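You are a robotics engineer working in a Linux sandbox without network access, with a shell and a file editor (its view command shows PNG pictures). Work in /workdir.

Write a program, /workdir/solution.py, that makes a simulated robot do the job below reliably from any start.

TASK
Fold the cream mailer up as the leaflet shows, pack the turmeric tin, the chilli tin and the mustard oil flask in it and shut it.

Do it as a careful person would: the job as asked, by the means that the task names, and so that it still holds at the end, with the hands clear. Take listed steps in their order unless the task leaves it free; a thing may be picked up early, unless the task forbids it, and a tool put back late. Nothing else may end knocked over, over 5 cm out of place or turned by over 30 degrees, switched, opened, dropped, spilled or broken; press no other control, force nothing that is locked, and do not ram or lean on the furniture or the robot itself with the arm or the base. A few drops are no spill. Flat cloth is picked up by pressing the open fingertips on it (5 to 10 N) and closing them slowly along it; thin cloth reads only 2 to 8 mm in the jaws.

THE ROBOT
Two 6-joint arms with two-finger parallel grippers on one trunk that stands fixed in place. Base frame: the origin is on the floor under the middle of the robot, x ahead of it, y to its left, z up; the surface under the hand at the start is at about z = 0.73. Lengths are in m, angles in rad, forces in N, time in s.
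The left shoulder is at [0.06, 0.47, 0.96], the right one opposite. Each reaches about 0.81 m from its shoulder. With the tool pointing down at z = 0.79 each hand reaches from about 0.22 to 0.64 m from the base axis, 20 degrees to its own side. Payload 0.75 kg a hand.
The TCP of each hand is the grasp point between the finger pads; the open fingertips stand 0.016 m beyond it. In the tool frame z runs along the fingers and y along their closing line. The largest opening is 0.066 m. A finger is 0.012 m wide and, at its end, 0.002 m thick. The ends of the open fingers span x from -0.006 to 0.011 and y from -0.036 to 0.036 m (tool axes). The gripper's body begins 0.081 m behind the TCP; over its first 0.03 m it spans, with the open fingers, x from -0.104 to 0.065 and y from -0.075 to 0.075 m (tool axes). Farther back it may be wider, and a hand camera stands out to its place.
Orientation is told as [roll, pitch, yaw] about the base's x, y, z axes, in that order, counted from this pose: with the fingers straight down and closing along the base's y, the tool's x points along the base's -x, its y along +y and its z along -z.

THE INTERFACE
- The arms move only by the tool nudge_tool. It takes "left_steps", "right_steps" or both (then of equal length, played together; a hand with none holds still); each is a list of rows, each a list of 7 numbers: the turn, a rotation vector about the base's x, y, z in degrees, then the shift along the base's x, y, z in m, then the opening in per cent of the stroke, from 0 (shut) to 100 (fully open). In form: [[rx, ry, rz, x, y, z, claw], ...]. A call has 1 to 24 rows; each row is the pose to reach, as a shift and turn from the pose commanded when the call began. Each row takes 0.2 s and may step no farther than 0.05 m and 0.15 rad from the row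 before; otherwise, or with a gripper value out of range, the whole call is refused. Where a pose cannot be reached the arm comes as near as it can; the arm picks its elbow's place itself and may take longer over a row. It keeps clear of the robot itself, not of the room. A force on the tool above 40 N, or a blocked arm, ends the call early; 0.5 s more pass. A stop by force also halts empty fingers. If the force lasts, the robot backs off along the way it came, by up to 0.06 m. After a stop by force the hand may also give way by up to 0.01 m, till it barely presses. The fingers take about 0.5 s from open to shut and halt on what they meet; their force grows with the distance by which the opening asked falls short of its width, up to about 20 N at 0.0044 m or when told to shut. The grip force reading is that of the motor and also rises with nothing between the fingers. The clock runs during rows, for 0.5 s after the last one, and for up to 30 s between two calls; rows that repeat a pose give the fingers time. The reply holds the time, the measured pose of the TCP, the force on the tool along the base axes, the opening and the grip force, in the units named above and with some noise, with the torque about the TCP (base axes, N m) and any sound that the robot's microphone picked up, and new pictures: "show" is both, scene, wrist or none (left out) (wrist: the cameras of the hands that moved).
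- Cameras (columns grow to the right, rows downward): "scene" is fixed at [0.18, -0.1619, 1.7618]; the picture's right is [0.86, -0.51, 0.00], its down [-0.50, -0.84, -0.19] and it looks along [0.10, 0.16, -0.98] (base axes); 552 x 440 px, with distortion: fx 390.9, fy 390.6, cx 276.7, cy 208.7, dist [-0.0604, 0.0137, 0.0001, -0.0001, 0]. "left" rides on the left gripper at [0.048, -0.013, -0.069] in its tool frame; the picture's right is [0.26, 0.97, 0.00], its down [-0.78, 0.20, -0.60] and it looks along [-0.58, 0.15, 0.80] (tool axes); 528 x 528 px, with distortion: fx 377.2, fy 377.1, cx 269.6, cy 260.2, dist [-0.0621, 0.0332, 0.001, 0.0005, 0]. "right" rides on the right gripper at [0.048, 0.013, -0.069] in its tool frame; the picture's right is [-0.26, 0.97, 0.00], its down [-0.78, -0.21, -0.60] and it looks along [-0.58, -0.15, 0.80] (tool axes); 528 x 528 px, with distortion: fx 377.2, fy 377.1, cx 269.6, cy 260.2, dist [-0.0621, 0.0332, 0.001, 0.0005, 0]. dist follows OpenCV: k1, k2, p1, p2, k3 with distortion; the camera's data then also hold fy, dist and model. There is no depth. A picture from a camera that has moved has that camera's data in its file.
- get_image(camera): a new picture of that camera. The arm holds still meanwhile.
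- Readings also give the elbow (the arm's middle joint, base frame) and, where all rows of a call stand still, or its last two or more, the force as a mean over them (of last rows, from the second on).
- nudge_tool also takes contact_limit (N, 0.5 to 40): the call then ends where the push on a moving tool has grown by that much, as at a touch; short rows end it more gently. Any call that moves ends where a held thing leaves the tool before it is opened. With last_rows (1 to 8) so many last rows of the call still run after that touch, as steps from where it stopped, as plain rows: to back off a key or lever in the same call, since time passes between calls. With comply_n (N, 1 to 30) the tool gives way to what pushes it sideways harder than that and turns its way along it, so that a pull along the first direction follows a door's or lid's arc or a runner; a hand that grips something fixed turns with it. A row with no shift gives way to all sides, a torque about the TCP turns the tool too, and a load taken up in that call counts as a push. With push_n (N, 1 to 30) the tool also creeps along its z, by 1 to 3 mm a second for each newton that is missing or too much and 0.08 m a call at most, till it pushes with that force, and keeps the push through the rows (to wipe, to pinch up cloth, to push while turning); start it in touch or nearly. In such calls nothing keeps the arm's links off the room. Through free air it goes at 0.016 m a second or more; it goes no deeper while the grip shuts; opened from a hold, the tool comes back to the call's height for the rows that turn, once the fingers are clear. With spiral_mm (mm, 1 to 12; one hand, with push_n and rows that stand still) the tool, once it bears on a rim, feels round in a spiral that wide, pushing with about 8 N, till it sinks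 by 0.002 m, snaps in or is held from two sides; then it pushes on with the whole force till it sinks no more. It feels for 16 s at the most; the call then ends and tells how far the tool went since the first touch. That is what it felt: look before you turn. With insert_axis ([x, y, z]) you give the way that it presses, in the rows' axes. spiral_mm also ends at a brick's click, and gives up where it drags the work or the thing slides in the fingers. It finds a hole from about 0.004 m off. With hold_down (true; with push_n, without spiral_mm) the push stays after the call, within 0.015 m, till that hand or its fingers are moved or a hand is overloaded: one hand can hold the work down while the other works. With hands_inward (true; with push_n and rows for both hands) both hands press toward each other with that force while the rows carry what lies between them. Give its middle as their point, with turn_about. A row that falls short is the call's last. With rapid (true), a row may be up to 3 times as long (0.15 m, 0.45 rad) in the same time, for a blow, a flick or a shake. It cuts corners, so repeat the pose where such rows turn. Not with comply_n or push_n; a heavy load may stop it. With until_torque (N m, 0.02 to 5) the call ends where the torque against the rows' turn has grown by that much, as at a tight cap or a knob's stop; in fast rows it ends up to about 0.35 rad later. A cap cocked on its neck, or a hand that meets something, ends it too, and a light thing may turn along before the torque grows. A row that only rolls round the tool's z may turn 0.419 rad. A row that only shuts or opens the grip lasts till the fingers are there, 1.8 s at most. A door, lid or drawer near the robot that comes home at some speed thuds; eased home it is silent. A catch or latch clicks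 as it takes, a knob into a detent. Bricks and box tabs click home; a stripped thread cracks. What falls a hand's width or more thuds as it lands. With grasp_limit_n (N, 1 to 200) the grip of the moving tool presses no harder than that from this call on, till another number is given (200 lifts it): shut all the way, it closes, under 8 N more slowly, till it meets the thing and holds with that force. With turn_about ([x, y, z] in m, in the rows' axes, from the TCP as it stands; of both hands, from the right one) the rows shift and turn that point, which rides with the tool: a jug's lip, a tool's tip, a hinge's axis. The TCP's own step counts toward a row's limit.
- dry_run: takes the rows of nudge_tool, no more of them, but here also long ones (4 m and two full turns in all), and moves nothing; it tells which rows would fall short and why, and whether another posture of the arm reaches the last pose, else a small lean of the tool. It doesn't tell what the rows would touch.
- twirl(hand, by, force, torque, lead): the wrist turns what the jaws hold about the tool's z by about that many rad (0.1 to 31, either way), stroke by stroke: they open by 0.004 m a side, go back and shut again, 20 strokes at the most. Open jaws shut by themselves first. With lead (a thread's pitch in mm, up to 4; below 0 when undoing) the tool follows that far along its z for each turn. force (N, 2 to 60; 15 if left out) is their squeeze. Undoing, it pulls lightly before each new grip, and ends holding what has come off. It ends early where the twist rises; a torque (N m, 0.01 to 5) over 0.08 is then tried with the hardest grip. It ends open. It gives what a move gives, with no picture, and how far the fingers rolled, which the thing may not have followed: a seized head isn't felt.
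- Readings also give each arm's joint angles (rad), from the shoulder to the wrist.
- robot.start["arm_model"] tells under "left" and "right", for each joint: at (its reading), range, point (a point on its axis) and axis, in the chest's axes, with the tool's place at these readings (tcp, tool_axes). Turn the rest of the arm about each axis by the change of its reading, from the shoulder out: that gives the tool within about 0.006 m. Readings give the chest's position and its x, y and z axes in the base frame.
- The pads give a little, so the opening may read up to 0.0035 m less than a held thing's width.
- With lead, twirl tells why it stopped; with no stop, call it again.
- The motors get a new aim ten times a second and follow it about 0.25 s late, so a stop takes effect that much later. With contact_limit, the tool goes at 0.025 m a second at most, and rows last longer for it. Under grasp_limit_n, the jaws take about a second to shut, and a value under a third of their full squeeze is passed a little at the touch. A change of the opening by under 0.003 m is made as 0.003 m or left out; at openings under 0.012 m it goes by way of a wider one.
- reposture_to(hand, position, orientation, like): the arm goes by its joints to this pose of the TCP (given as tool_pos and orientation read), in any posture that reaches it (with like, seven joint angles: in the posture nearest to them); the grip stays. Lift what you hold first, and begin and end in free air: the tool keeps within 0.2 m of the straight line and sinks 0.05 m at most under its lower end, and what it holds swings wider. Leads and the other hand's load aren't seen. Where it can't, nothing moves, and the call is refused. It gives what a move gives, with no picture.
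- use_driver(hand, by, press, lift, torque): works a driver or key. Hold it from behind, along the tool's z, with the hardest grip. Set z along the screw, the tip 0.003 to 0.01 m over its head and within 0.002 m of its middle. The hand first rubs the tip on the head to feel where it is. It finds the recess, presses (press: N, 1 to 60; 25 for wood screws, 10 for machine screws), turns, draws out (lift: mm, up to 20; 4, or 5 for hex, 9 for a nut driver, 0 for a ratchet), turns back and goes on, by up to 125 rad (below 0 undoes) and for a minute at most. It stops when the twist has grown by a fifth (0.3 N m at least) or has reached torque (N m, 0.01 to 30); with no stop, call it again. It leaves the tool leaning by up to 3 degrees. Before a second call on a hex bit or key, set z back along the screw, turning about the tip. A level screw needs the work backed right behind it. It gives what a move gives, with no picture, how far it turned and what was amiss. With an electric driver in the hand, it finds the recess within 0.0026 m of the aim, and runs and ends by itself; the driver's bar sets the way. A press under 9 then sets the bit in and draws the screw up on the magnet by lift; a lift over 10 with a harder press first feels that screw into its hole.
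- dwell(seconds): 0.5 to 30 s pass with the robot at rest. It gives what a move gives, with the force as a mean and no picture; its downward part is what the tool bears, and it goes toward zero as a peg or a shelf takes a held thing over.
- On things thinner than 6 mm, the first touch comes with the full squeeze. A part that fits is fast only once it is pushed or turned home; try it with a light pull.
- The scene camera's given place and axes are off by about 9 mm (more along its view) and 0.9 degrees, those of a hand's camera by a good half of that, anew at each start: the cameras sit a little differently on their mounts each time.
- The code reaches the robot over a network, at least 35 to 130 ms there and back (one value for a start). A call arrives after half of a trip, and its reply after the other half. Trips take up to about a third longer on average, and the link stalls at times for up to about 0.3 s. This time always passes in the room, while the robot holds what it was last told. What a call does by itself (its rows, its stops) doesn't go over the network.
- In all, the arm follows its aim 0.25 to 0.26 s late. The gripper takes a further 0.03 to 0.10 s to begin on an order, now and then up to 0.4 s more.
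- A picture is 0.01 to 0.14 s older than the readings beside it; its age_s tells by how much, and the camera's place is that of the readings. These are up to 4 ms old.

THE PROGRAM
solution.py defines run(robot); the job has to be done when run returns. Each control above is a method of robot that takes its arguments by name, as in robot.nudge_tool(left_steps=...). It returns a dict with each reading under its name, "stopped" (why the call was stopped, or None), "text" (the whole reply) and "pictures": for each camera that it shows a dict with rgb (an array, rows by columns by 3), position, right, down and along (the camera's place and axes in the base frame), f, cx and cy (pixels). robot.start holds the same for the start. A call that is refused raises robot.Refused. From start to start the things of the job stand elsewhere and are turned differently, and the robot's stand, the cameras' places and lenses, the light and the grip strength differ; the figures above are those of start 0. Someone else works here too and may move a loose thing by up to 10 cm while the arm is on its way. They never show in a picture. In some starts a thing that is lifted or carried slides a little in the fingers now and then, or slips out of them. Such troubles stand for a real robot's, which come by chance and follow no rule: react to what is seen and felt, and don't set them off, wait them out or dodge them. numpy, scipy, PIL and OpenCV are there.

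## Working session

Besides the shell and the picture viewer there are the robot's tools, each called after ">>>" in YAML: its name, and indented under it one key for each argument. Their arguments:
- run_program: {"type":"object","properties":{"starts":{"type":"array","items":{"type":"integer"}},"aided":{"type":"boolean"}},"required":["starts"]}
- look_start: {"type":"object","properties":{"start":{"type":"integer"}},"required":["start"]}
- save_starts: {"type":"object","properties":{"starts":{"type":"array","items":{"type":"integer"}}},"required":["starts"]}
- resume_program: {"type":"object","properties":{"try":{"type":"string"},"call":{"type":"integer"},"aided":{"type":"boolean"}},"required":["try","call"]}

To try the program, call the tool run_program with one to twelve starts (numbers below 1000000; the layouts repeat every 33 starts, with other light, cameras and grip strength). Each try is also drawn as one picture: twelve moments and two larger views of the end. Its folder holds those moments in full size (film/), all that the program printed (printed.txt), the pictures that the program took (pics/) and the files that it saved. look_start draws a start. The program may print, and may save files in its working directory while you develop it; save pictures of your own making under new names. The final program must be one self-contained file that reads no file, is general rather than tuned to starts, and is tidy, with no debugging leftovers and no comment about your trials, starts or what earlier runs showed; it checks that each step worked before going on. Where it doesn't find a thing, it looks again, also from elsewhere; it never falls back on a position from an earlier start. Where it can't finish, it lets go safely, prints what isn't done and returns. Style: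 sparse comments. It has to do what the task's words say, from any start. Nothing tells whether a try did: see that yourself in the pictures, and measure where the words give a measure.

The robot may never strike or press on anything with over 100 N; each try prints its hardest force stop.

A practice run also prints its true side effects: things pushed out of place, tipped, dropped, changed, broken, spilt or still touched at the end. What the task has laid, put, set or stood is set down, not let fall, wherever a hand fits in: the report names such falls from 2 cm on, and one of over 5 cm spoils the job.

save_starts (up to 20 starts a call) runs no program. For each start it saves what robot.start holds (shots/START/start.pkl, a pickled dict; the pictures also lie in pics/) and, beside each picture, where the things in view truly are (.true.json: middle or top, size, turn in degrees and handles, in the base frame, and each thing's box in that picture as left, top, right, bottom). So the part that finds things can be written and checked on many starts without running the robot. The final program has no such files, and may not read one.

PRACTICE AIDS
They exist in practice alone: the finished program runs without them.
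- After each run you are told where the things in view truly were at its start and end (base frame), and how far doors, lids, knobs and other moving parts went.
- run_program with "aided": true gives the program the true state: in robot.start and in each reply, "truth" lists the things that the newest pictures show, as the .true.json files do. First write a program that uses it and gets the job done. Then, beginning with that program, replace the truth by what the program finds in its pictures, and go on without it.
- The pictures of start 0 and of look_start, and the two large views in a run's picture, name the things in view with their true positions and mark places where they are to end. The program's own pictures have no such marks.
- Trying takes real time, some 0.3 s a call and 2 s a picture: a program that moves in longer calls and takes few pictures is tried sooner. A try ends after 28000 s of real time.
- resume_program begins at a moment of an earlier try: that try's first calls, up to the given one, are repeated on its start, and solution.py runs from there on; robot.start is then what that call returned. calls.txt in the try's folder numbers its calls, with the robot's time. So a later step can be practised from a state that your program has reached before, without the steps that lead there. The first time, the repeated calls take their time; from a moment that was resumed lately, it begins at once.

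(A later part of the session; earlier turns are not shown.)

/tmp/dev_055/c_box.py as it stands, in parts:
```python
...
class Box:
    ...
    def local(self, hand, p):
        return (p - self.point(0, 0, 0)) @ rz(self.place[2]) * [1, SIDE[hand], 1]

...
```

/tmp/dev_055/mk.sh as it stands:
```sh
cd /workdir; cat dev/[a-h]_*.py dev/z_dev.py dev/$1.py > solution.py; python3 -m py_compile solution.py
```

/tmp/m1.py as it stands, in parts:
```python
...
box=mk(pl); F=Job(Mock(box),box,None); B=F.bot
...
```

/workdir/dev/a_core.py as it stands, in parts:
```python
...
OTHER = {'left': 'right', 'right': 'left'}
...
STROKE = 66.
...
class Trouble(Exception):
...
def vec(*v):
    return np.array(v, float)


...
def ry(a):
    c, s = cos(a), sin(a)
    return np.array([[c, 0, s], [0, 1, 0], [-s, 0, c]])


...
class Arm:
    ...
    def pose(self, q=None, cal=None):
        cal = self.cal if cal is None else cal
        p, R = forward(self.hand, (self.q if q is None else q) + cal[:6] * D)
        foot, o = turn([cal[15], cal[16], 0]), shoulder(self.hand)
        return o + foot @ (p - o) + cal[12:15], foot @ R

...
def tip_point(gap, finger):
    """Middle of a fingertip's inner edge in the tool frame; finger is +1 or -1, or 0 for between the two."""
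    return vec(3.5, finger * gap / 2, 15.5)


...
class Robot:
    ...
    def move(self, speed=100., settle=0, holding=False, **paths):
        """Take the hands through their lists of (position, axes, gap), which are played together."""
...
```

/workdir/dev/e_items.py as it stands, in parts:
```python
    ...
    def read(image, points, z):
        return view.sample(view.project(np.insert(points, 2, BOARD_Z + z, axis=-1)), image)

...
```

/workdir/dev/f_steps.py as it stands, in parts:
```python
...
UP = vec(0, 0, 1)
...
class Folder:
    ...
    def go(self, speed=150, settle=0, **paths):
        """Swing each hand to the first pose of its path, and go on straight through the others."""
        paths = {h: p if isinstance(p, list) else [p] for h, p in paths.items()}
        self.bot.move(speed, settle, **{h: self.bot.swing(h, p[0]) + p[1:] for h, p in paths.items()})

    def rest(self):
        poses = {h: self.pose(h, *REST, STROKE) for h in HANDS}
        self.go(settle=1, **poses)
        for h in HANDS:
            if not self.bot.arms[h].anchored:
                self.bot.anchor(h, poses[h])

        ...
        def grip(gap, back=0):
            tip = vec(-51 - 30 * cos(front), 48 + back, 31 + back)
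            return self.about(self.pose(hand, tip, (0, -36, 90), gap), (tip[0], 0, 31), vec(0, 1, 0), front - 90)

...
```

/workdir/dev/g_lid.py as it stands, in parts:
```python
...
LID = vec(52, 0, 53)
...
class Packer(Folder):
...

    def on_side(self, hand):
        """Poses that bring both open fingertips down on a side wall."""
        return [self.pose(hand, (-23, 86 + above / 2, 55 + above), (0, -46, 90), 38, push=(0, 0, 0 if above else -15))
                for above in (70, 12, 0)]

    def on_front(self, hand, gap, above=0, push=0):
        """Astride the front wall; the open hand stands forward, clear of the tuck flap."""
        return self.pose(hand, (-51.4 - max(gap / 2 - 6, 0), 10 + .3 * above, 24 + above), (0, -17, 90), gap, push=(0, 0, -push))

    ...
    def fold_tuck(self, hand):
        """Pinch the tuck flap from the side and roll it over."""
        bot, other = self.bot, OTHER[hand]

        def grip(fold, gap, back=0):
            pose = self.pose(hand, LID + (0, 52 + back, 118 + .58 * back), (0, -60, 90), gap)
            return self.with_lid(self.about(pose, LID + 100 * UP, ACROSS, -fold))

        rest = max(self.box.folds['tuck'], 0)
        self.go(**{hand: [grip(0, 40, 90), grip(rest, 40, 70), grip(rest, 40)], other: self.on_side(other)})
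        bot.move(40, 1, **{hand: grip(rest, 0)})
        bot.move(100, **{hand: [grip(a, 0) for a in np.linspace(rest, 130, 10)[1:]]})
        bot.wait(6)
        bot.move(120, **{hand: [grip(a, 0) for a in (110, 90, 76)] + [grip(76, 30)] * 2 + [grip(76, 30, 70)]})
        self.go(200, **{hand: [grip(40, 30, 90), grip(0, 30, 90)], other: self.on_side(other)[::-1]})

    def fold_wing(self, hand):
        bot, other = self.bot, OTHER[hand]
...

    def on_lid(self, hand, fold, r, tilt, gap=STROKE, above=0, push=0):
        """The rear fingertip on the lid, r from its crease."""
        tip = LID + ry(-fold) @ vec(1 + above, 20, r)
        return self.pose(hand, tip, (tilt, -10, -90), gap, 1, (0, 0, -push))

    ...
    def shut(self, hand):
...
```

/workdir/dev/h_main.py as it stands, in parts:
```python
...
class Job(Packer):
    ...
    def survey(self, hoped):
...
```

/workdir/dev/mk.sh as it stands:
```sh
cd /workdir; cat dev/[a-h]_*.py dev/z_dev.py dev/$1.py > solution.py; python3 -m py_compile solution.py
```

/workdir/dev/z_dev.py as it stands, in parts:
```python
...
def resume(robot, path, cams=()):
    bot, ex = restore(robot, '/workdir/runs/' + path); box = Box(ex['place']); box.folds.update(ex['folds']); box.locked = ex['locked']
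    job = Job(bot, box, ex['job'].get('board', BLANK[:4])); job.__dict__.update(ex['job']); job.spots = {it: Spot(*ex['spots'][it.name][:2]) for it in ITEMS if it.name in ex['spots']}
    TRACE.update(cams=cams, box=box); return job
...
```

```bash
cd /workdir; for r in 048 049 050 051 052 053; do echo "== $r"; grep -E "^(shut|fold_tuck|run|STEP shut)" runs/${r}_start0/printed.txt | sed "s/'//g; s/, 0.743//; s/: /:/g; s/, /,/g" | sed -E 's/,?[LR](FE|BE|OW|WT|IW):[0-9.]+//g' | cut -c1-230 | tail -24; done
```

```text
== 048
run t219 L [-22,189,130] g66 F[2,-4,0] R [-28,41,112] g0 F[0,0,-2]  [139] box [0.333,-0.02] -91.0 0 {BW:83.4,FW:84.5,LLW:1.3,RLW:1.3}
== 049
== 050
fold_tuck t409 L [-24,92,52] g37 F[-7,10,20] R [54,52,172] g40 F[-2,-3,0]  [287] box [0.331,-0.022] -92.0 0 {BW:89.3,FW:89.2,LLW:1.3,RLW:1.2}
fold_tuck t410 L [-24,91,52] g37 F[-6,11,19] R [54,52,171] g1 F[-4,-3,1]  [289] box [0.332,-0.022] -92.0 0 {BW:89.3,FW:89.2,LLW:1.2,RLW:1.2,TF:1.0}
fold_tuck t417 L [-23,90,52] g37 F[-5,8,17] R [41,52,142] g1 F[-2,-5,3]  [292] box [0.334,-0.024,0.744] -91.0 1 {BW:89.2,FW:89.3,LLW:1.2,L:1.4,RLW:1.2,TF:128.5}
fold_tuck t424 L [-22,90,53] g37 F[-3,7,18] R [42,52,142] g1 F[0,-5,3]  [294] box [0.335,-0.025,0.744] -90.0 1 {BW:89.3,FW:89.3,LLW:1.2,L:1.4,RLW:1.2,TF:129.0}
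fold_tuck t428 L [-23,89,52] g38 F[-2,4,16] R [-6,122,168] g30 F[1,2,-4]  [296] box [0.336,-0.025] -90.0 0 {BW:89.3,FW:89.3,LLW:1.2,L:1.1,RLW:1.2,TF:76.0}
fold_tuck t431 L [-23,121,124] g38 F[2,-3,-2] R [53,142,223] g30 F[-3,0,1]  [298] box [0.336,-0.025] -90.0 0 {BW:89.3,FW:89.3,LLW:1.2,L:1.1,RLW:1.2,TF:76.0}
== 051
shut t502 L [59,19,131] g65 F[2,0,1] R [-25,90,52] g39 F[-3,-10,19]  [353] box [0.341,-0.024] -91.0 0 {BW:89.2,FW:89.6,LLW:97.3,L:-1.1,RLW:96.2,TF:75.5}
shut t504 L [26,21,125] g66 F[6,-6,1] R [-25,89,52] g38 F[-3,-8,18]  [356] box [0.341,-0.024] -91.0 0 {BW:91.5,FW:89.6,LLW:97.2,L:15.7,RLW:96.2,TF:75.5}
shut t506 L [3,21,108] g65 F[5,-6,2] R [-25,89,52] g39 F[-3,-8,19]  [359] box [0.341,-0.023] -91.0 0 {BW:91.5,FW:89.6,LLW:97.2,L:38.8,RLW:96.2,TF:75.4}
shut t508 L [3,21,107] g65 F[4,-6,1] R [-22,120,124] g38 F[3,2,-2]  [362] box [0.341,-0.023] -91.0 0 {BW:91.5,FW:89.6,LLW:97.2,L:38.9,RLW:96.2,TF:75.4}
shut t508 L [1,20,101] g66 F[2,0,6] R [-22,121,123] g38 F[3,4,-2]  [365] box [0.341,-0.023] -91.0 0 {BW:91.5,FW:89.6,LLW:97.2,L:44.2,RLW:96.2,TF:75.0}
shut t512 L [-6,19,95] g34 F[1,-4,0] R [-23,121,124] g38 F[3,2,-2]  [368] box [0.337,-0.024] -90.0 0 {BW:91.5,FW:89.7,LLW:97.2,L:49.9,RLW:96.2,TF:125.4}
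shut t514 L [-11,18,82] g36 F[1,-2,3] R [-23,121,124] g38 F[3,3,-2]  [371] box [0.34,-0.024] -90.0 0 {BW:91.5,FW:89.7,LLW:97.2,L:63.0,RLW:96.2,TF:121.9}
shut t517 L [-12,20,77] g64 F[-1,5,2] R [-23,121,124] g38 F[2,1,-2]  [374] box [0.337,-0.023] -89.0 0 {BW:91.5,FW:89.3,LLW:97.1,L:66.9,RLW:96.1,TF:103.5}
shut t519 L [-17,21,53] g66 F[1,0,10] R [-23,122,124] g38 F[2,2,-2]  [377] box [0.337,-0.022] -89.0 0 {BW:91.5,FW:89.0,LLW:97.1,L:90.9,RLW:93.6,TF:88.6}
shut t520 L [-17,22,53] g66 F[4,-4,18] R [-23,122,124] g38 F[2,1,-1]  [380] box [0.337,-0.022] -89.0 0 {BW:91.5,FW:89.0,LLW:97.1,L:90.9,RLW:93.6,TF:88.6}
shut t522 L [-17,20,141] g66 F[0,0,-3] R [-23,122,124] g38 F[2,2,-2]  [383] box [0.336,-0.021] -89.0 0 {BW:91.5,FW:89.0,LLW:97.1,L:90.9,RLW:93.6,TF:88.6}
run t540 L [-19,137,170] g66 F[2,-2,-1] R [-18,134,171] g66 F[1,1,-1]  [391] box [0.336,-0.021] -89.0 0 {BW:91.5,FW:89.0,LLW:97.1,L:90.9,RLW:93.6,TF:88.6}
== 052
fold_tuck t656 L [-25,91,52] g37 F[-4,10,19] R [53,53,172] g40 F[-2,-2,1] [238]
fold_tuck t658 L [-25,91,52] g37 F[-4,10,19] R [53,53,171] g1 F[-2,-4,1] [239]
fold_tuck t664 L [-24,90,52] g37 F[-3,7,17] R [39,52,141] g1 F[-2,-3,3] [241]
fold_tuck t671 L [-24,90,52] g37 F[-4,7,17] R [40,53,141] g1 F[-2,-4,3] [242]
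fold_tuck t675 L [-24,89,52] g37 F[-3,6,16] R [-5,120,166] g30 F[1,1,-4] [243]
fold_tuck t678 L [-23,121,123] g38 F[3,-3,-2] R [52,142,224] g30 F[-3,0,0] [244]
STEP shut the lid
shut t797 L [58,21,133] g64 F[0,-2,2] R [-25,91,52] g38 F[-5,-10,20] [289]
shut t799 L [25,22,124] g64 F[5,-7,-1] R [-25,91,51] g38 F[-5,-10,19] [290]
shut t800 L [4,21,108] g64 F[4,-4,1] R [-25,90,51] g38 F[-5,-9,19] [291]
shut t802 L [3,21,108] g64 F[4,-3,1] R [-23,122,124] g38 F[2,3,-2] [292]
shut t803 L [-1,20,98] g64 F[2,-1,4] R [-23,122,124] g38 F[2,3,-2] [293]
shut t806 L [-5,19,94] g35 F[2,-6,0] R [-24,123,124] g38 F[2,2,-2] [294]
shut t808 L [-12,18,82] g36 F[0,0,3] R [-24,123,124] g38 F[1,2,-2] [295]
shut t811 L [-12,21,77] g64 F[-2,5,3] R [-24,123,124] g38 F[2,2,-1] [296]
shut t812 L [-16,22,53] g66 F[2,0,13] R [-24,123,124] g38 F[2,1,-2] [297]
shut t814 L [-16,22,53] g66 F[3,-4,20] R [-24,123,124] g38 F[2,2,-1] [298]
shut t816 L [-17,22,143] g66 F[0,0,-3] R [-24,123,125] g38 F[2,2,-1] [299]
== 053
```

```bash
cd /workdir; sed -n '338,346p' runs/057_start47/calls.txt | cut -c1-150; sed -n '284,292p' runs/057_start43/calls.txt | cut -c1-150
cat > dev/e12.py <<'EOF'
def fine_steps():
    mv = Robot.move
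    def fine(self, speed=100., settle=0, holding=False, **paths):
        if len(paths) == 1 and isinstance(next(iter(paths.values())), list) and sys._getframe(1).f_code.co_name != 'go':
            (h, ps), = paths.items()
            for p in ps: mv(self, speed, settle, holding, **{h: p})
        else: mv(self, speed, settle, holding, **paths)
    Robot.move = fine
def run(robot):
    job = resume(robot, '057_start47/ck_342.pkl', ('scene', 'left'))
    fine_steps()
    job.shut('left')
    job.survey({'lid': 90, 'tuck': 89})
EOF
sh dev/mk.sh e12
```

```text
338 806.9 s nudge_tool
339 808.5 s nudge_tool
340 808.6 s get_image
341 808.7 s get_image
342 808.8 s get_image
343 816.8 s nudge_tool
344 818.5 s nudge_tool
345 821.0 s nudge_tool
346 822.8 s nudge_tool
284 661.1 s nudge_tool
285 665.6 s nudge_tool
286 665.7 s get_image
287 665.8 s get_image
288 665.9 s get_image
289 670.4 s nudge_tool
290 672.0 s nudge_tool
291 677.4 s nudge_tool
292 678.6 s nudge_tool
```

>>> resume_program:
  try: "057_start47"
  call: 342
  aided: true

```text
start 47: the program ran to its end; ended at 856 s after 74 calls; force stops 0; side effects: none; picture: runs/058_start47/film.png
truly, at the start (base frame, m): cream mailer middle [0.398, -0.12, 0.743], turned -90.0 degrees; turmeric tin middle [0.417, 0.192, 0.755], turned 101.0 degrees; cream mailer inside top [0.402, -0.12, 0.744], turned -90.0 degrees; chilli tin middle [0.571, 0.042, 0.755], turned -20.0 degrees; mustard oil flask middle [0.432, -0.386, 0.752], turned 90.0 degrees; cream mailer right back ear middle [0.473, -0.23, 0.743], turned to 0.0 degrees (shut 90.0, open 0.0); cream mailer right outer wall middle [0.398, -0.237, 0.743], turned to 0.0 degrees (shut 90.0, open 0.0); cream mailer right wall top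 middle [0.398, -0.265, 0.743], turned to -0.0 degrees (shut 90.0, open 0.0); cream mailer right inner wall middle [0.398, -0.293, 0.743], turned to -0.0 degrees (shut 90.0, open 0.0); cream mailer right lid wing middle [0.552, -0.222, 0.743], turned to 0.0 degrees (shut 90.0, open 0.0); cream mailer right front ear middle [0.323, -0.23, 0.743], turned to -0.0 degrees (shut 90.0, open 0.0); cream mailer left inner wall middle [0.398, 0.053, 0.743], turned to -0.0 degrees (shut 90.0, open 0.0); cream mailer back wall middle [0.475, -0.12, 0.743], turned to -0.0 degrees (shut 90.0, open 0.0); cream mailer left wall top middle [0.398, 0.025, 0.743], turned to -0.0 degrees (shut 90.0, open 0.0); blue styling board middle [0.463, -0.12, 0.736], turned -90.0 degrees; cream mailer left front ear middle [0.323, -0.01, 0.743], turned to -0.0 degrees (shut 90.0, open 0.0)
truly, at the end (base frame, m): cream mailer middle [0.336, -0.019, 0.743], turned -86.0 degrees; cream mailer left lid wing middle [0.327, 0.062, 0.811], turned to 93.0 degrees (shut 90.0, open 0.0); cream mailer right lid wing middle [0.34, -0.1, 0.811], turned to 93.7 degrees (shut 90.0, open 0.0); cream mailer left wall top middle [0.329, 0.069, 0.795], turned to 87.7 degrees (shut 90.0, open 0.0); cream mailer right wall top middle [0.343, -0.108, 0.795], turned to 86.4 degrees (shut 90.0, open 0.0); cream mailer left outer wall middle [0.329, 0.072, 0.769], turned to 89.5 degrees (shut 90.0, open 0.0); cream mailer right outer wall middle [0.343, -0.11, 0.769], turned to 89.5 degrees (shut 90.0, open 0.0); cream mailer lid middle [0.346, -0.018, 0.825], turned to 51.4 degrees (shut 90.0, open 0.0); cream mailer tuck flap middle [0.286, -0.023, 0.846], turned to 61.5 degrees (shut 90.0, open 0.0); cream mailer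 back wall middle [0.386, -0.015, 0.769], turned to 91.2 degrees (shut 90.0, open 0.0); blue styling board middle [0.464, -0.12, 0.736], turned -90.0 degrees; cream mailer front wall middle [0.286, -0.023, 0.769], turned to 90.8 degrees (shut 90.0, open 0.0); red towel middle [0.621, 0.378, 0.755], its own corners [[0.714, 0.306, 0.731], [0.607, 0.398, 0.731], [0.571, 0.312, 0.731], [0.702, 0.422, 0.731]], 21% lying open
truly, parts that move: cream mailer right back ear turns from 90 (shut) to 0 (open) degrees: 0 at the start, -1.1 to 168.1 on the way, 89.5 at the end; cream mailer right outer wall turns from 90 (shut) to 0 (open) degrees: 0 at the start, 0 to 90.8 on the way, 89.5 at the end; cream mailer right wall top turns from 90 (shut) to 0 (open) degrees: -0 at the start, -0.4 to 87.9 on the way, 86.4 at the end; cream mailer right inner wall turns from 90 (shut) to 0 (open) degrees: -0 at the start, -0.4 to 107.2 on the way, 92.7 at the end; cream mailer right lid wing turns from 90 (shut) to 0 (open) degrees: 0 at the start, 0 to 167.4 on the way, 93.7 at the end; cream mailer right front ear turns from 90 (shut) to 0 (open) degrees: -0 at the start, -27.7 to 162.7 on the way, 91.2 at the end; cream mailer left inner wall turns from 90 (shut) to 0 (open) degrees: -0 at the start, -0 to 108.9 on the way, 91.5 at the end; cream mailer back wall turns from 90 (shut) to 0 (open) degrees: -0 at the start, -0 to 143.5 on the way, 91.2 at the end
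41, -0.02, 0.743] -87.0 0 {'BW': 91.4, 'FW': 89.9, 'LWT': 87.7, 'L': 50.7, 'RBE': 89.5, 'RIW': 92.7, 'RLW': 93.8, 'ROW': 89.5, 'RWT': 86.5, 'TF': 128.3}
fine t835 L [-9,19,87] g34 F[0,-4,2] R [-24,121,125] g38 F[3,1,-2]  [385] box [0.341, -0.02, 0.743] -87.0 0 {'BW': 91.4, 'FW': 89.9, 'LWT': 87.7, 'L': 56.4, 'RBE': 89.5, 'RIW': 92.7, 'RLW': 93.7, 'ROW': 89.5, 'RWT': 86.5, 'TF': 128.4}
fine t837 L [-11,17,83] g37 F[0,-1,2] R [-24,121,125] g38 F[2,1,-3]  [388] box [0.342, -0.021, 0.743] -87.0 0 {'BW': 91.5, 'FW': 89.9, 'LWT': 87.7, 'L': 60.7, 'RBE': 89.5, 'RIW': 92.7, 'RLW': 93.7, 'ROW': 89.5, 'RWT': 86.4, 'TF': 125.7}
fine t839 L [-11,19,81] g50 F[0,3,3] R [-24,121,125] g38 F[1,1,-2]  [391] box [0.341, -0.02, 0.743] -87.0 0 {'BW': 91.5, 'FW': 89.7, 'LWT': 87.7, 'L': 61.7, 'RBE': 89.5, 'RIW': 92.7, 'RLW': 93.7, 'ROW': 89.5, 'RWT': 86.4, 'TF': 99.6}
fine t841 L [-11,19,77] g66 F[-2,5,2] R [-24,121,126] g38 F[2,1,-1]  [394] box [0.338, -0.02, 0.743] -86.0 0 {'BW': 91.5, 'L': 64.2, 'RBE': 89.5, 'RIW': 92.7, 'RLW': 93.7, 'ROW': 89.5, 'RWT': 86.4, 'TF': 77.2}
fine t842 L [-14,18,68] g66 F[1,0,4] R [-24,121,126] g38 F[0,1,-1]  [397] box [0.338, -0.02, 0.743] -86.0 0 {'BW': 91.5, 'L': 74.4, 'RBE': 89.5, 'RIW': 92.7, 'RLW': 93.7, 'ROW': 89.5, 'RWT': 86.4, 'TF': 77.1}
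fine t844 L [-16,19,57] g66 F[2,-1,11] R [-24,121,126] g38 F[2,1,-2]  [400] box [0.338, -0.02, 0.743] -86.0 0 {'BW': 91.5, 'L': 86.7, 'RBE': 89.5, 'RIW': 92.7, 'RLW': 93.7, 'ROW': 89.5, 'RWT': 86.4, 'TF': 62.1}
fine t846 L [-16,19,57] g66 F[3,-5,15] R [-24,121,126] g38 F[1,0,-1]  [403] box [0.338, -0.02, 0.743] -86.0 0 {'BW': 91.5, 'L': 87.1, 'RBE': 89.5, 'RIW': 92.7, 'RLW': 93.7, 'ROW': 89.5, 'RWT': 86.4, 'TF': 55.9}
fine t847 L [-16,19,57] g66 F[1,0,7] R [-24,121,126] g38 F[1,0,-2]  [406] box [0.338, -0.02, 0.743] -86.0 0 {'BW': 91.5, 'L': 87.1, 'RBE': 89.5, 'RIW': 92.7, 'RLW': 93.7, 'ROW': 89.5, 'RWT': 86.4, 'TF': 54.1}
fine t849 L [-17,20,142] g66 F[0,-1,-2] R [-24,121,126] g38 F[2,1,-1]  [409] box [0.336, -0.019, 0.743] -86.0 0 {'BW': 91.2, 'L': 51.4, 'RBE': 89.5, 'RIW': 92.7, 'RLW': 93.7, 'ROW': 89.5, 'RWT': 86.4, 'TF': 61.5}
fine t856 L [0,170,195] g66 F[4,-2,-1] R [0,171,199] g65 F[3,1,-2]  [413] box [0.336, -0.019, 0.743] -86.0 0 {'BW': 91.2, 'FW': 90.8, 'LLW': 93.0, 'LOW': 89.5, 'LWT': 87.7, 'L': 51.4, 'RBE': 89.5, 'RIW': 92.7, 'RLW': 93.7, 'ROW': 89.5, 'RWT': 86.4, 'TF': 61.5}
SEEN[416] t856 331,-21,4.5 (336,-19,4,tilt0) L54/51 TF60/62 LLW91/93 RLW92/94 RWT90/86 t:21,44 c:18,-62 m:18,-6/13,2
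```

```bash
cd /workdir; cat > dev/tt.sh <<'EOF'
sed "s/'//g; s/, 0.743//; s/: /:/g; s/, /,/g" /workdir/runs/$1_*/printed.txt | sed -E 's/,?[LR](FE|BE|OW|WT|IW):[0-9.-]+//g' | grep -v "stops so far: [0-9]*,the hardest at [0-9]* N\]$" | cut -c1-${W:-230}
EOF
sh dev/tt.sh 058; ls runs/058_start47/pics | grep left.png | tr '\n' ' '
```

```text
fine t816 L [59,21,131] g64 F[0,0,2] R [-25,91,51] g37 F[-5,-9,18]  [346] box [0.349,-0.021] -89.0 0 {BW:89.2,FW:89.9,LLW:93.1,L:-0.7,RLW:93.8,TF:75.9}
fine t817 L [53,21,125] g64 F[5,-7,0] R [-25,91,51] g37 F[-5,-8,18]  [349] box [0.349,-0.021] -89.0 0 {BW:89.3,FW:89.9,RLW:93.8,TF:75.9}
fine t818 L [39,22,125] g64 F[6,-7,-1] R [-25,91,51] g37 F[-4,-8,18]  [352] box [0.349,-0.021] -89.0 0 {BW:90.4,FW:89.9,L:10.4,RLW:93.8,TF:75.9}
fine t820 L [24,22,121] g64 F[5,-6,0] R [-25,91,51] g37 F[-3,-8,18]  [355] box [0.349,-0.02] -89.0 0 {BW:91.5,FW:89.9,L:20.5,RLW:93.8,TF:75.9}
fine t821 L [13,22,115] g64 F[4,-6,1] R [-25,90,51] g37 F[-4,-7,18]  [358] box [0.349,-0.02] -89.0 0 {BW:91.5,FW:89.9,L:30.8,RLW:93.8,TF:75.9}
fine t822 L [5,22,106] g64 F[5,-4,0] R [-25,90,51] g37 F[-3,-8,17]  [361] box [0.349,-0.02] -89.0 0 {BW:91.5,FW:89.9,L:40.6,RLW:93.8,TF:75.9}
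fine t823 L [4,22,106] g64 F[4,-5,0] R [-25,90,51] g37 F[-4,-7,17]  [364] box [0.349,-0.02] -89.0 0 {BW:91.5,FW:89.9,L:40.6,RLW:93.8,TF:75.9}
fine t824 L [4,21,107] g64 F[4,-5,0] R [-24,91,65] g38 F[3,3,-2]  [367] box [0.349,-0.02] -89.0 0 {BW:91.5,FW:89.9,L:40.5,RLW:93.8,TF:75.9}
fine t826 L [4,22,106] g64 F[3,-4,0] R [-23,119,125] g38 F[2,2,-2]  [370] box [0.348,-0.02] -89.0 0 {BW:91.5,FW:89.9,L:40.3,RLW:93.8,TF:75.9}
fine t827 L [0,21,98] g64 F[0,0,3] R [-23,120,125] g38 F[3,3,-3]  [373] box [0.348,-0.02] -89.0 0 {BW:91.5,FW:89.9,L:48.4,RLW:93.8,TF:76.0}
fine t828 L [-3,19,97] g49 F[-4,6,2] R [-23,120,125] g38 F[2,3,-2]  [376] box [0.344,-0.02] -87.0 0 {BW:91.5,FW:89.9,L:47.1,RLW:93.8,TF:90.0}
fine t831 L [-4,18,93] g40 F[3,-7,0] R [-24,120,125] g38 F[3,2,-3]  [379] box [0.341,-0.02] -87.0 0 {BW:91.5,FW:89.9,L:48.6,RLW:93.8,TF:116.3}
fine t833 L [-6,19,92] g34 F[1,-4,0] R [-24,121,125] g38 F[1,2,-2]  [382] box [0.341,-0.02] -87.0 0 {BW:91.4,FW:89.9,L:50.7,RLW:93.8,TF:128.3}
fine t835 L [-9,19,87] g34 F[0,-4,2] R [-24,121,125] g38 F[3,1,-2]  [385] box [0.341,-0.02] -87.0 0 {BW:91.4,FW:89.9,L:56.4,RLW:93.7,TF:128.4}
fine t837 L [-11,17,83] g37 F[0,-1,2] R [-24,121,125] g38 F[2,1,-3]  [388] box [0.342,-0.021] -87.0 0 {BW:91.5,FW:89.9,L:60.7,RLW:93.7,TF:125.7}
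fine t839 L [-11,19,81] g50 F[0,3,3] R [-24,121,125] g38 F[1,1,-2]  [391] box [0.341,-0.02] -87.0 0 {BW:91.5,FW:89.7,L:61.7,RLW:93.7,TF:99.6}
fine t841 L [-11,19,77] g66 F[-2,5,2] R [-24,121,126] g38 F[2,1,-1]  [394] box [0.338,-0.02] -86.0 0 {BW:91.5,L:64.2,RLW:93.7,TF:77.2}
fine t842 L [-14,18,68] g66 F[1,0,4] R [-24,121,126] g38 F[0,1,-1]  [397] box [0.338,-0.02] -86.0 0 {BW:91.5,L:74.4,RLW:93.7,TF:77.1}
fine t844 L [-16,19,57] g66 F[2,-1,11] R [-24,121,126] g38 F[2,1,-2]  [400] box [0.338,-0.02] -86.0 0 {BW:91.5,L:86.7,RLW:93.7,TF:62.1}
fine t846 L [-16,19,57] g66 F[3,-5,15] R [-24,121,126] g38 F[1,0,-1]  [403] box [0.338,-0.02] -86.0 0 {BW:91.5,L:87.1,RLW:93.7,TF:55.9}
fine t847 L [-16,19,57] g66 F[1,0,7] R [-24,121,126] g38 F[1,0,-2]  [406] box [0.338,-0.02] -86.0 0 {BW:91.5,L:87.1,RLW:93.7,TF:54.1}
fine t849 L [-17,20,142] g66 F[0,-1,-2] R [-24,121,126] g38 F[2,1,-1]  [409] box [0.336,-0.019] -86.0 0 {BW:91.2,L:51.4,RLW:93.7,TF:61.5}
fine t856 L [0,170,195] g66 F[4,-2,-1] R [0,171,199] g65 F[3,1,-2]  [413] box [0.336,-0.019] -86.0 0 {BW:91.2,FW:90.8,LLW:93.0,L:51.4,RLW:93.7,TF:61.5}
SEEN[416] t856 331,-21,4.5 (336,-19,4,tilt0) L54/51 TF60/62 LLW91/93 RLW92/94 RWT90/86 t:21,44 c:18,-62 m:18,-6/13,2
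394_left.png 397_left.png 400_left.png 403_left.png 406_left.png 409_left.png 412_left.png 415_left.png 418_left.png 421_left.png 424_left.png 427_left.png 430_left.png 433_left.png 436_left.png 439_left.png 442_left.png 445_left.png 448_left.png 451_left.png 454_left.png 457_left.png 461_left.png 462_left.png 
```

```bash
cd /workdir; cp dev/g_lid.py /tmp/g_lid_057.py; python3 - <<'EOF'
import re
s=open('dev/g_lid.py').read()
old=s[s.index("    def on_side(self, hand):"):s.index("    def on_front(self")]
new='''    def on_side(self, hand, y, above=0, push=0):
        """Both open fingertips across the top of a side wall."""
        return self.pose(hand, (-25, y + max(above - 10, 0) / 2, 55 + above), (0, -50, 90), 38, push=(0, 0, -push))

    def hold_side(self, hand, y, **others):
        self.go(settle=1, **{hand: [self.on_side(hand, y, above) for above in (70, 10)]}, **others)
        self.bot.move(60, 1, **{hand: [self.on_side(hand, y), self.on_side(hand, y, push=15)]})
        if self.tip(hand)[2] < 46:
            raise Trouble('the side wall is not under the fingers')

'''
s=s.replace(old,new)
s=s.replace('''        self.go(**{hand: [grip(0, 40, 90), grip(rest, 40, 70), grip(rest, 40)], other: self.on_side(other)})
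        bot.move(40, 1, **{hand: grip(rest, 0)})
''','''        self.hold_side(other, 78, **{hand: [grip(0, 40, 90), grip(rest, 40, 70)]})
        bot.move(100, **{hand: grip(rest, 40)})
        bot.move(40, 1, **{hand: grip(rest, 0)})
''')
s=s.replace("other: self.on_side(other)[::-1]})\n\n    def fold_wing","other: [self.on_side(other, 78, above) for above in (10, 70)]})\n\n    def fold_wing")
old=s[s.index("    def on_lid(self"):]
new='''    def on_lid(self, hand, fold, r, tilt=0, gap=STROKE, above=0, push=4):
        """The rear fingertip on the lid, r from its crease."""
        tip = LID + ry(-fold) @ vec(1 + above, 20, r)
        return self.pose(hand, tip, (tilt, -10, -90), gap, 1, ry(-fold) @ vec(0 if above else -push, 0, 0))

    def astride(self, hand, fold, tuck, down=28):
        """One fingertip on the lid and the other so far down the tuck flap, which they hold at its angle."""
        line = ry(-fold) @ (vec(1, 0, 68) - vec(0, 0, 100) - ry(-tuck) @ vec(1, 0, down))
        return self.on_lid(hand, fold, 68, np.arctan2(line[2], line[0]) / D, np.linalg.norm(line))

    def shut(self, hand):
        """Lower the lid, and keep the tuck flap bent in until its edge is well behind the front wall."""
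        bot, other = self.bot, OTHER[hand]
        rest = np.clip(self.box.folds['lid'], 0, 54)
        arc = [(a, np.interp(a, (24, 50), (76, 68))) for a in np.linspace(rest, max(rest, 42), 5)]
        start = self.on_lid(hand, *arc[0], above=7)
        approach = {hand: [start._replace(p=start.p + 104 * UP), start]}
        if rest < 38:
            self.hold_side(other, 87, **approach)
            bot.move(50, **{hand: [self.on_lid(hand, *a) for a in arc]})
            bot.move(100, **{other: [self.on_side(other, 87, above) for above in (12, 70)]})
        else:
            self.go(**approach)
        bot.move(50, **{hand: self.on_lid(hand, 54, 68)})
        bot.move(40, 1, **{hand: [self.astride(hand, *a) for a in ((54, 75), (55, 95), (56, 116))]})
        bot.move(40, 1, **{hand: [self.astride(hand, *a) for a in ((63, 116), (70, 112, 24), (77, 104, 15))]})
        bot.move(60, **{hand: self.on_lid(hand, 80, 68)})
        bot.move(40, 3, **{hand: [self.on_lid(hand, 90, 68, push=push) for push in (5, 14)]})
        bot.move(80, **{hand: [self.on_lid(hand, 90, 68, above=above) for above in (1, 90)]})
'''
s=s.replace(old,new)
open('dev/g_lid.py','w').write(s)
s=open('dev/f_steps.py').read()
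s=s.replace('''    def rest(self):''','''    def tip(self, hand):
        """Where the fingertips have got to, in the mailer's frame."""
        arm = self.bot.arms[hand]
        p, R = arm.pose()
        return self.box.local(hand, p + R @ tip_point(arm.gap, arm.finger))

    def rest(self):''')
open('dev/f_steps.py','w').write(s)
EOF
cat /tmp/m1.py; grep -E "^(SEEN|STEP)" runs/057_start43/printed.txt | sed -n '20,34p' | cut -c1-150
```

```text
for f in ('lib','geo','mock'): exec(open(f'/workdir/dev/{f}.py').read())
TRAY=dict(FW=89,BW=89,LFE=90,RFE=90,LBE=90,RBE=90,LOW=90,LWT=90,LIW=90,ROW=90,RWT=90,RIW=90)
pl=eval(sys.argv[1])
box=mk(pl); F=Job(Mock(box),box,None); B=F.bot
def do(name,f,skip=(),**after):
    try: f()
    except Trouble as t: print('TROUBLE',t)
    for k,v in after.items(): box.folds[SHORT[k]]=v
    F.rest(); print('==',name); B.report(6,2,skip)
do('rest',lambda:0)
if pl[0]<328: do('shift',lambda:F.shift_blank(F.home))
do('front',lambda:F.fold_front('right'),('front',),FW=87)
do('back',lambda:F.fold_back('right'),('front','lid','back'),BW=85)
for h in ('right','left'): H=h[0].upper(); do('ears',lambda:F.fold_ears(h,('front','back')),(h+' front ear',h+' back ear'),**{H+'FE':90,H+'BE':92})
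for h in HANDS: H=h[0].upper(); do('raise',lambda:F.raise_side(h),(),**{H+'OW':27,H+'WT':38})
for h in ('right','left'): H=h[0].upper(); do('roll',lambda:F.roll_side(h),(h+' outer',h+' inner',h+' top',h+' front ear'),**{H+'OW':90,H+'WT':90,H+'IW':90})
do('tray',lambda:F.move_tray('right',WORK),('front',))
do('tuck',lambda:F.fold_tuck('right'),('tuck','left top','left outer','left inner'),TF=76)
for h in ('right','left'): H=h[0].upper(); do('wing',lambda:F.fold_wing(h),(h+' wing','front','lid'),**{H+'LW':93})
do('shut',lambda:F.shut('left'),('lid','tuck','right top','right outer','right inner'),L=90)
STEP raise the right side
SEEN[195] t437 338,-14,0.6 (340,-15,0,tilt0) FW84 BW83 LFE89/90 LBE93/93 LLW3/1 LOW29/28 LWT27/34 LIW7/3 RFE92 RBE95 ROW28/26 RWT18/34 RIW18/5 t:-43,2
STEP roll the right side
SEEN[216] t487 337,-11,2.0 (338,-12,2,tilt0) L4 LFE89/90 LBE93/93 LOW29/28 LWT27/34 LIW7/3 t:-35,284 c:106,269 m:88,-287
STEP roll the left side
SEEN[234] t532 335,-13,1.2 (336,-14,1,tilt0) t:-37,286 c:102,271 m:94,-284
STEP pack the turmeric tin
SEEN[252] t578 335,-13,1.2 (336,-14,1,tilt0) t:-2,50 c:102,271 m:94,-285
STEP pack the chilli tin
SEEN[270] t622 335,-13,1.2 (336,-14,1,tilt0) t:-2,50 c:-2,-47 m:94,-285
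STEP pack the mustard oil flask
SEEN[288] t666 335,-12,1.2 (336,-14,1,tilt0) t:-2,50 c:-1,-63 m:-3,-2
STEP fold the tuck flap
SEEN[303] t698 368,-13,1.0 (369,-14,1,tilt0) L4 TF64/66 t:-2,50 c:-1,-63 m:-3,-2
STEP move the tray
```

```bash
cd /workdir; for s in 43 61 47; do awk '/STEP pack the chilli/,/STEP fold the tuck/' runs/057_start$s/printed.txt | cut -c1-250; done | grep -v "^rest"; python3 /tmp/m1.py "(340,-20,0)" | sed -n '/== tray/,$p'
```

```text
STEP pack the chilli tin
take t592 L [98,272,91] g64 F[-3,3,2] R [-1,171,197] g66 F[2,0,-1] [254]
take t592 L [99,272,90] g64 F[-4,2,-1] R [-1,171,197] g66 F[1,0,-1] [255]
take t594 L [105,273,47] g64 F[2,-2,2] R [-1,171,197] g66 F[1,0,0] [257]
take t596 L [103,273,10] g64 F[-1,0,2] R [-1,171,197] g66 F[2,1,-1] [259]
take t598 L [104,272,10] g40 F[0,0,3] R [-1,171,197] g66 F[2,1,-1] [260]
pack t605 L [-1,-49,79] g40 F[-4,7,1] R [-1,171,197] g66 F[1,0,-1] [262]
pack t607 L [-2,-50,16] g40 F[0,0,7] R [-1,171,198] g66 F[2,1,-1] [263]
pack t609 L [-2,-49,13] g46 F[-1,2,1] R [-1,171,198] g66 F[1,0,-1] [264]
pack t613 L [-25,187,150] g46 F[3,-4,0] R [-1,171,198] g66 F[1,1,0] [265]
SEEN[270] t622 335,-13,1.2 (336,-14,1,tilt0) t:-2,50 c:-2,-47 m:94,-285
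STEP pack the mustard oil flask
take t635 L [-1,171,197] g64 F[2,0,-2] R [92,285,90] g66 F[-3,-2,0] [272]
take t636 L [-1,171,197] g64 F[2,-1,-1] R [93,285,89] g66 F[-4,-2,1] [273]
take t638 L [-1,171,197] g64 F[3,0,-2] R [96,286,46] g66 F[1,1,3] [275]
take t640 L [-1,171,197] g64 F[2,0,-2] R [96,288,11] g66 F[1,0,0] [277]
take t642 L [-1,171,198] g64 F[2,0,-1] R [96,288,11] g33 F[0,0,3] [278]
pack t648 L [-1,171,198] g64 F[1,-1,-3] R [-2,2,74] g33 F[-2,-6,-1] [280]
pack t650 L [-1,171,198] g64 F[1,-1,-1] R [-1,0,12] g33 F[-2,-3,10] [281]
pack t652 L [-1,171,198] g64 F[1,-1,-1] R [0,0,10] g39 F[0,2,1] [282]
pack t656 L [-1,171,199] g64 F[0,0,-1] R [-26,188,150] g39 F[3,3,0] [283]
SEEN[288] t666 335,-12,1.2 (336,-14,1,tilt0) t:-2,50 c:-1,-63 m:-3,-2
STEP fold the tuck flap
STEP pack the chilli tin
take t565 L [126,203,90] g64 F[-4,2,1] R [-1,170,200] g66 F[2,0,0] [241]
take t566 L [126,202,91] g64 F[-4,4,0] R [-1,170,200] g66 F[1,1,0] [242]
take t568 L [129,203,46] g64 F[1,-1,2] R [-1,170,200] g66 F[0,0,0] [244]
take t570 L [129,203,12] g64 F[2,-1,1] R [-1,170,200] g66 F[1,1,-1] [246]
take t572 L [129,204,11] g40 F[0,0,8] R [-1,170,200] g66 F[0,1,-1] [247]
pack t579 L [-1,-49,80] g40 F[-3,6,-1] R [-1,170,201] g66 F[0,-1,-1] [249]
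pack t582 L [-3,-49,16] g40 F[-1,2,8] R [-1,170,201] g66 F[1,-1,0] [250]
pack t583 L [-2,-48,14] g46 F[-2,6,1] R [-1,170,201] g66 F[1,0,0] [251]
pack t588 L [-26,188,148] g46 F[2,-4,0] R [-1,170,201] g66 F[0,0,-1] [252]
SEEN[257] t598 339,-19,-0.1 (337,-19,0,tilt0) t:-2,51 c:-3,-51 m:20,-349
STEP pack the mustard oil flask
take t611 L [-1,170,196] g64 F[2,-1,-1] R [21,349,90] g66 F[3,1,-1] [259]
take t612 L [-1,170,196] g64 F[3,0,-2] R [21,349,90] g66 F[3,1,-2] [260]
take t614 L [-1,170,196] g64 F[2,-1,-1] R [21,351,46] g66 F[1,1,2] [262]
take t615 L [-1,170,196] g64 F[1,0,-2] R [21,351,10] g66 F[0,1,2] [264]
take t617 L [-1,170,197] g64 F[2,0,-2] R [21,350,10] g33 F[0,1,2] [265]
pack t624 L [-1,170,197] g64 F[2,-1,-1] R [-1,1,75] g33 F[-2,-5,0] [267]
pack t626 L [-1,170,197] g64 F[0,0,-1] R [-2,1,11] g33 F[0,-1,7] [268]
pack t628 L [-1,170,198] g64 F[1,-1,-1] R [-2,2,10] g39 F[0,-1,1] [269]
pack t631 L [-1,170,198] g64 F[1,-1,-1] R [-25,189,149] g39 F[2,4,0] [270]
SEEN[275] t641 339,-19,-0.1 (337,-19,0,tilt0) t:-2,50 c:-2,-60 m:-3,-3
STEP fold the tuck flap
STEP pack the chilli tin
take t589 L [223,56,92] g64 F[-3,3,1] R [3,170,197] g66 F[-1,0,0] [251]
take t590 L [223,56,92] g64 F[-1,1,1] R [3,170,197] g66 F[-1,0,1] [252]
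take t592 L [225,57,50] g64 F[1,0,2] R [3,170,197] g66 F[-1,-1,0] [254]
take t594 L [225,59,11] g64 F[-2,2,1] R [2,169,197] g66 F[-1,-1,0] [256]
take t596 L [225,59,11] g40 F[-3,3,3] R [2,169,197] g66 F[0,-1,1] [257]
pack t607 L [0,-50,80] g40 F[-2,6,0] R [2,169,197] g66 F[-1,0,1] [259]
  NOTE 260 nudge_tool ["left hand out of reach, approached as far as the arm can: row 7 (row 7: the arm would meet the robot's body; short by 0.004 m and 0.0 rad)"]
pack t609 L [-2,-48,17] g40 F[-1,2,4] R [2,169,197] g66 F[0,-1,0] [260]
pack the chilli tin: a move ended early: left hand out of reach, approached as far as the arm can: row 7 (row 7: the arm would meet the robot's body; short by 0.004 m and 0.0 rad)
withdraw t611 L [-2,-48,17] g52 F[-1,1,1] R [2,169,196] g66 F[-1,1,0] [261]
withdraw t614 L [-5,-45,111] g62 F[0,-1,-2] R [2,170,223] g66 F[0,0,-3] [262]
SEEN[269] t625 342,-19,0.2 (344,-17,0,tilt0) t:-2,50 c:-1,-50 m:87,-368
STEP pack the mustard oil flask
take t640 L [2,170,199] g65 F[1,-1,-2] R [84,369,90] g66 F[-4,-2,0] [272]
take t641 L [1,170,199] g65 F[1,-1,-2] R [85,369,91] g66 F[-3,-1,-1] [273]
take t642 L [1,170,199] g65 F[1,-1,-2] R [88,369,46] g66 F[1,0,2] [275]
take t648 L [1,170,200] g65 F[1,-1,-2] R [-15,226,89] g66 F[3,3,-1] [277]
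pack the mustard oil flask: the mustard oil flask is not where it was
withdraw t649 L [1,170,200] g65 F[2,-1,-2] R [-16,226,89] g66 F[2,2,-2] [278]
withdraw t652 L [1,170,223] g65 F[1,-1,-3] R [-16,225,199] g66 F[0,0,-2] [279]
SEEN[284] t662 341,-19,0.2 (344,-17,0,tilt0) t:-2,50 c:-1,-50 m:-/106,-280
STEP pack the mustard oil flask
search t674 L [1,172,194] g65 F[0,0,1] R [134,295,221] g66 F[4,2,0] [286]
take t680 L [1,172,194] g65 F[-1,1,1] R [105,280,91] g66 F[-4,-2,0] [289]
take t681 L [1,172,194] g65 F[-1,1,1] R [105,280,91] g66 F[-3,-2,0] [290]
take t682 L [1,172,194] g65 F[0,1,1] R [104,283,46] g66 F[1,0,2] [292]
take t684 L [1,172,194] g65 F[-2,0,1] R [104,282,11] g66 F[0,1,1] [294]
take t686 L [1,172,193] g65 F[-1,0,1] R [104,283,10] g33 F[0,-1,6] [295]
pack t695 L [1,172,193] g65 F[-1,0,1] R [-2,0,74] g33 F[-2,-4,0] [297]
pack t698 L [1,172,193] g65 F[0,1,1] R [-2,1,11] g33 F[0,0,6] [298]
pack t699 L [1,172,193] g65 F[0,1,0] R [-2,1,10] g39 F[-1,-2,0] [299]
pack t703 L [1,172,192] g65 F[-1,0,1] R [-26,189,150] g39 F[2,3,-1] [300]
SEEN[305] t713 341,-19,0.2 (344,-17,0,tilt0) t:-2,49 c:-1,-58 m:-2,-2
STEP fold the tuck flap
== tray
time 318.5 calls 105
  JUMP 112 right [-0.05  0.02 -0.1  -0.25  0.01  0.37]
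  JUMP 112 right [-0.04  0.04 -0.1  -0.21  0.06  0.33]
== tuck
107 hold_side (4) q5 0.60 q6 1.10 1 L:f+1/left front ear@0; 4 L:f+1/front@0
108 fold_tuck (4) q5 0.60 q6 1.08 1 L:f+1/left front ear@0; 4 L:f+1/front@0
109 fold_tuck (3) q5 0.60 q6 1.04 1 L:f+1/left front ear@0; 4 L:f+1/front@0
110 fold_tuck (27) q5 0.60 q6 2.13 1 L:f+1/left front ear@0; 4 L:f+1/front@0
111 fold_tuck (17) q5 0.60 q6 2.05 1 L:f+1/left front ear@0; 4 L:f+1/front@0
112 fold_tuck (10) q5 0.60 q6 1.12 5 L:f+1/front@0; 6 L:f+1/left front ear@0
time 346.6 calls 113
== wing
time 374.9 calls 121
== wing
123 hold_front (7) q5 0.56 q6 2.41 3 R:rail/right wing@2
124 fold_wing (23) q5 0.59 q6 2.38 3 R:rail/right wing@0
125 fold_wing (14) q5 0.59 q6 2.38 3 R:rail/right wing@0
126 fold_wing (7) q5 0.59 q6 2.38 3 R:rail/right wing@0
127 leave_front (6) q5 0.55 q6 2.43 3 R:rail/right wing@0
time 403.2 calls 129
== shut
131 hold_side (4) q5 0.67 q6 0.64 1 R:f-1/right front ear@0
132 shut (9) q5 0.67 q6 0.63 1 R:f-1/right front ear@0
134 shut (2) q5 0.70 q6 0.91 4 L:rail/tuck@1
135 shut (12) q5 0.70 q6 0.91 4 L:rail/tuck@0
136 shut (10) q5 0.70 q6 0.91 2 L:rail/tuck@9; 6 L:f-1/front@9
137 shut (6) q5 0.70 q6 0.91 -4 L:rail/tuck@5; 6 L:f-1/front@0
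138 shut (4) q5 0.70 q6 0.91 -4 L:rail/tuck@0
139 shut (7) q5 0.70 q6 0.91 -3 L:rail/tuck@0
time 434.8 calls 140
```

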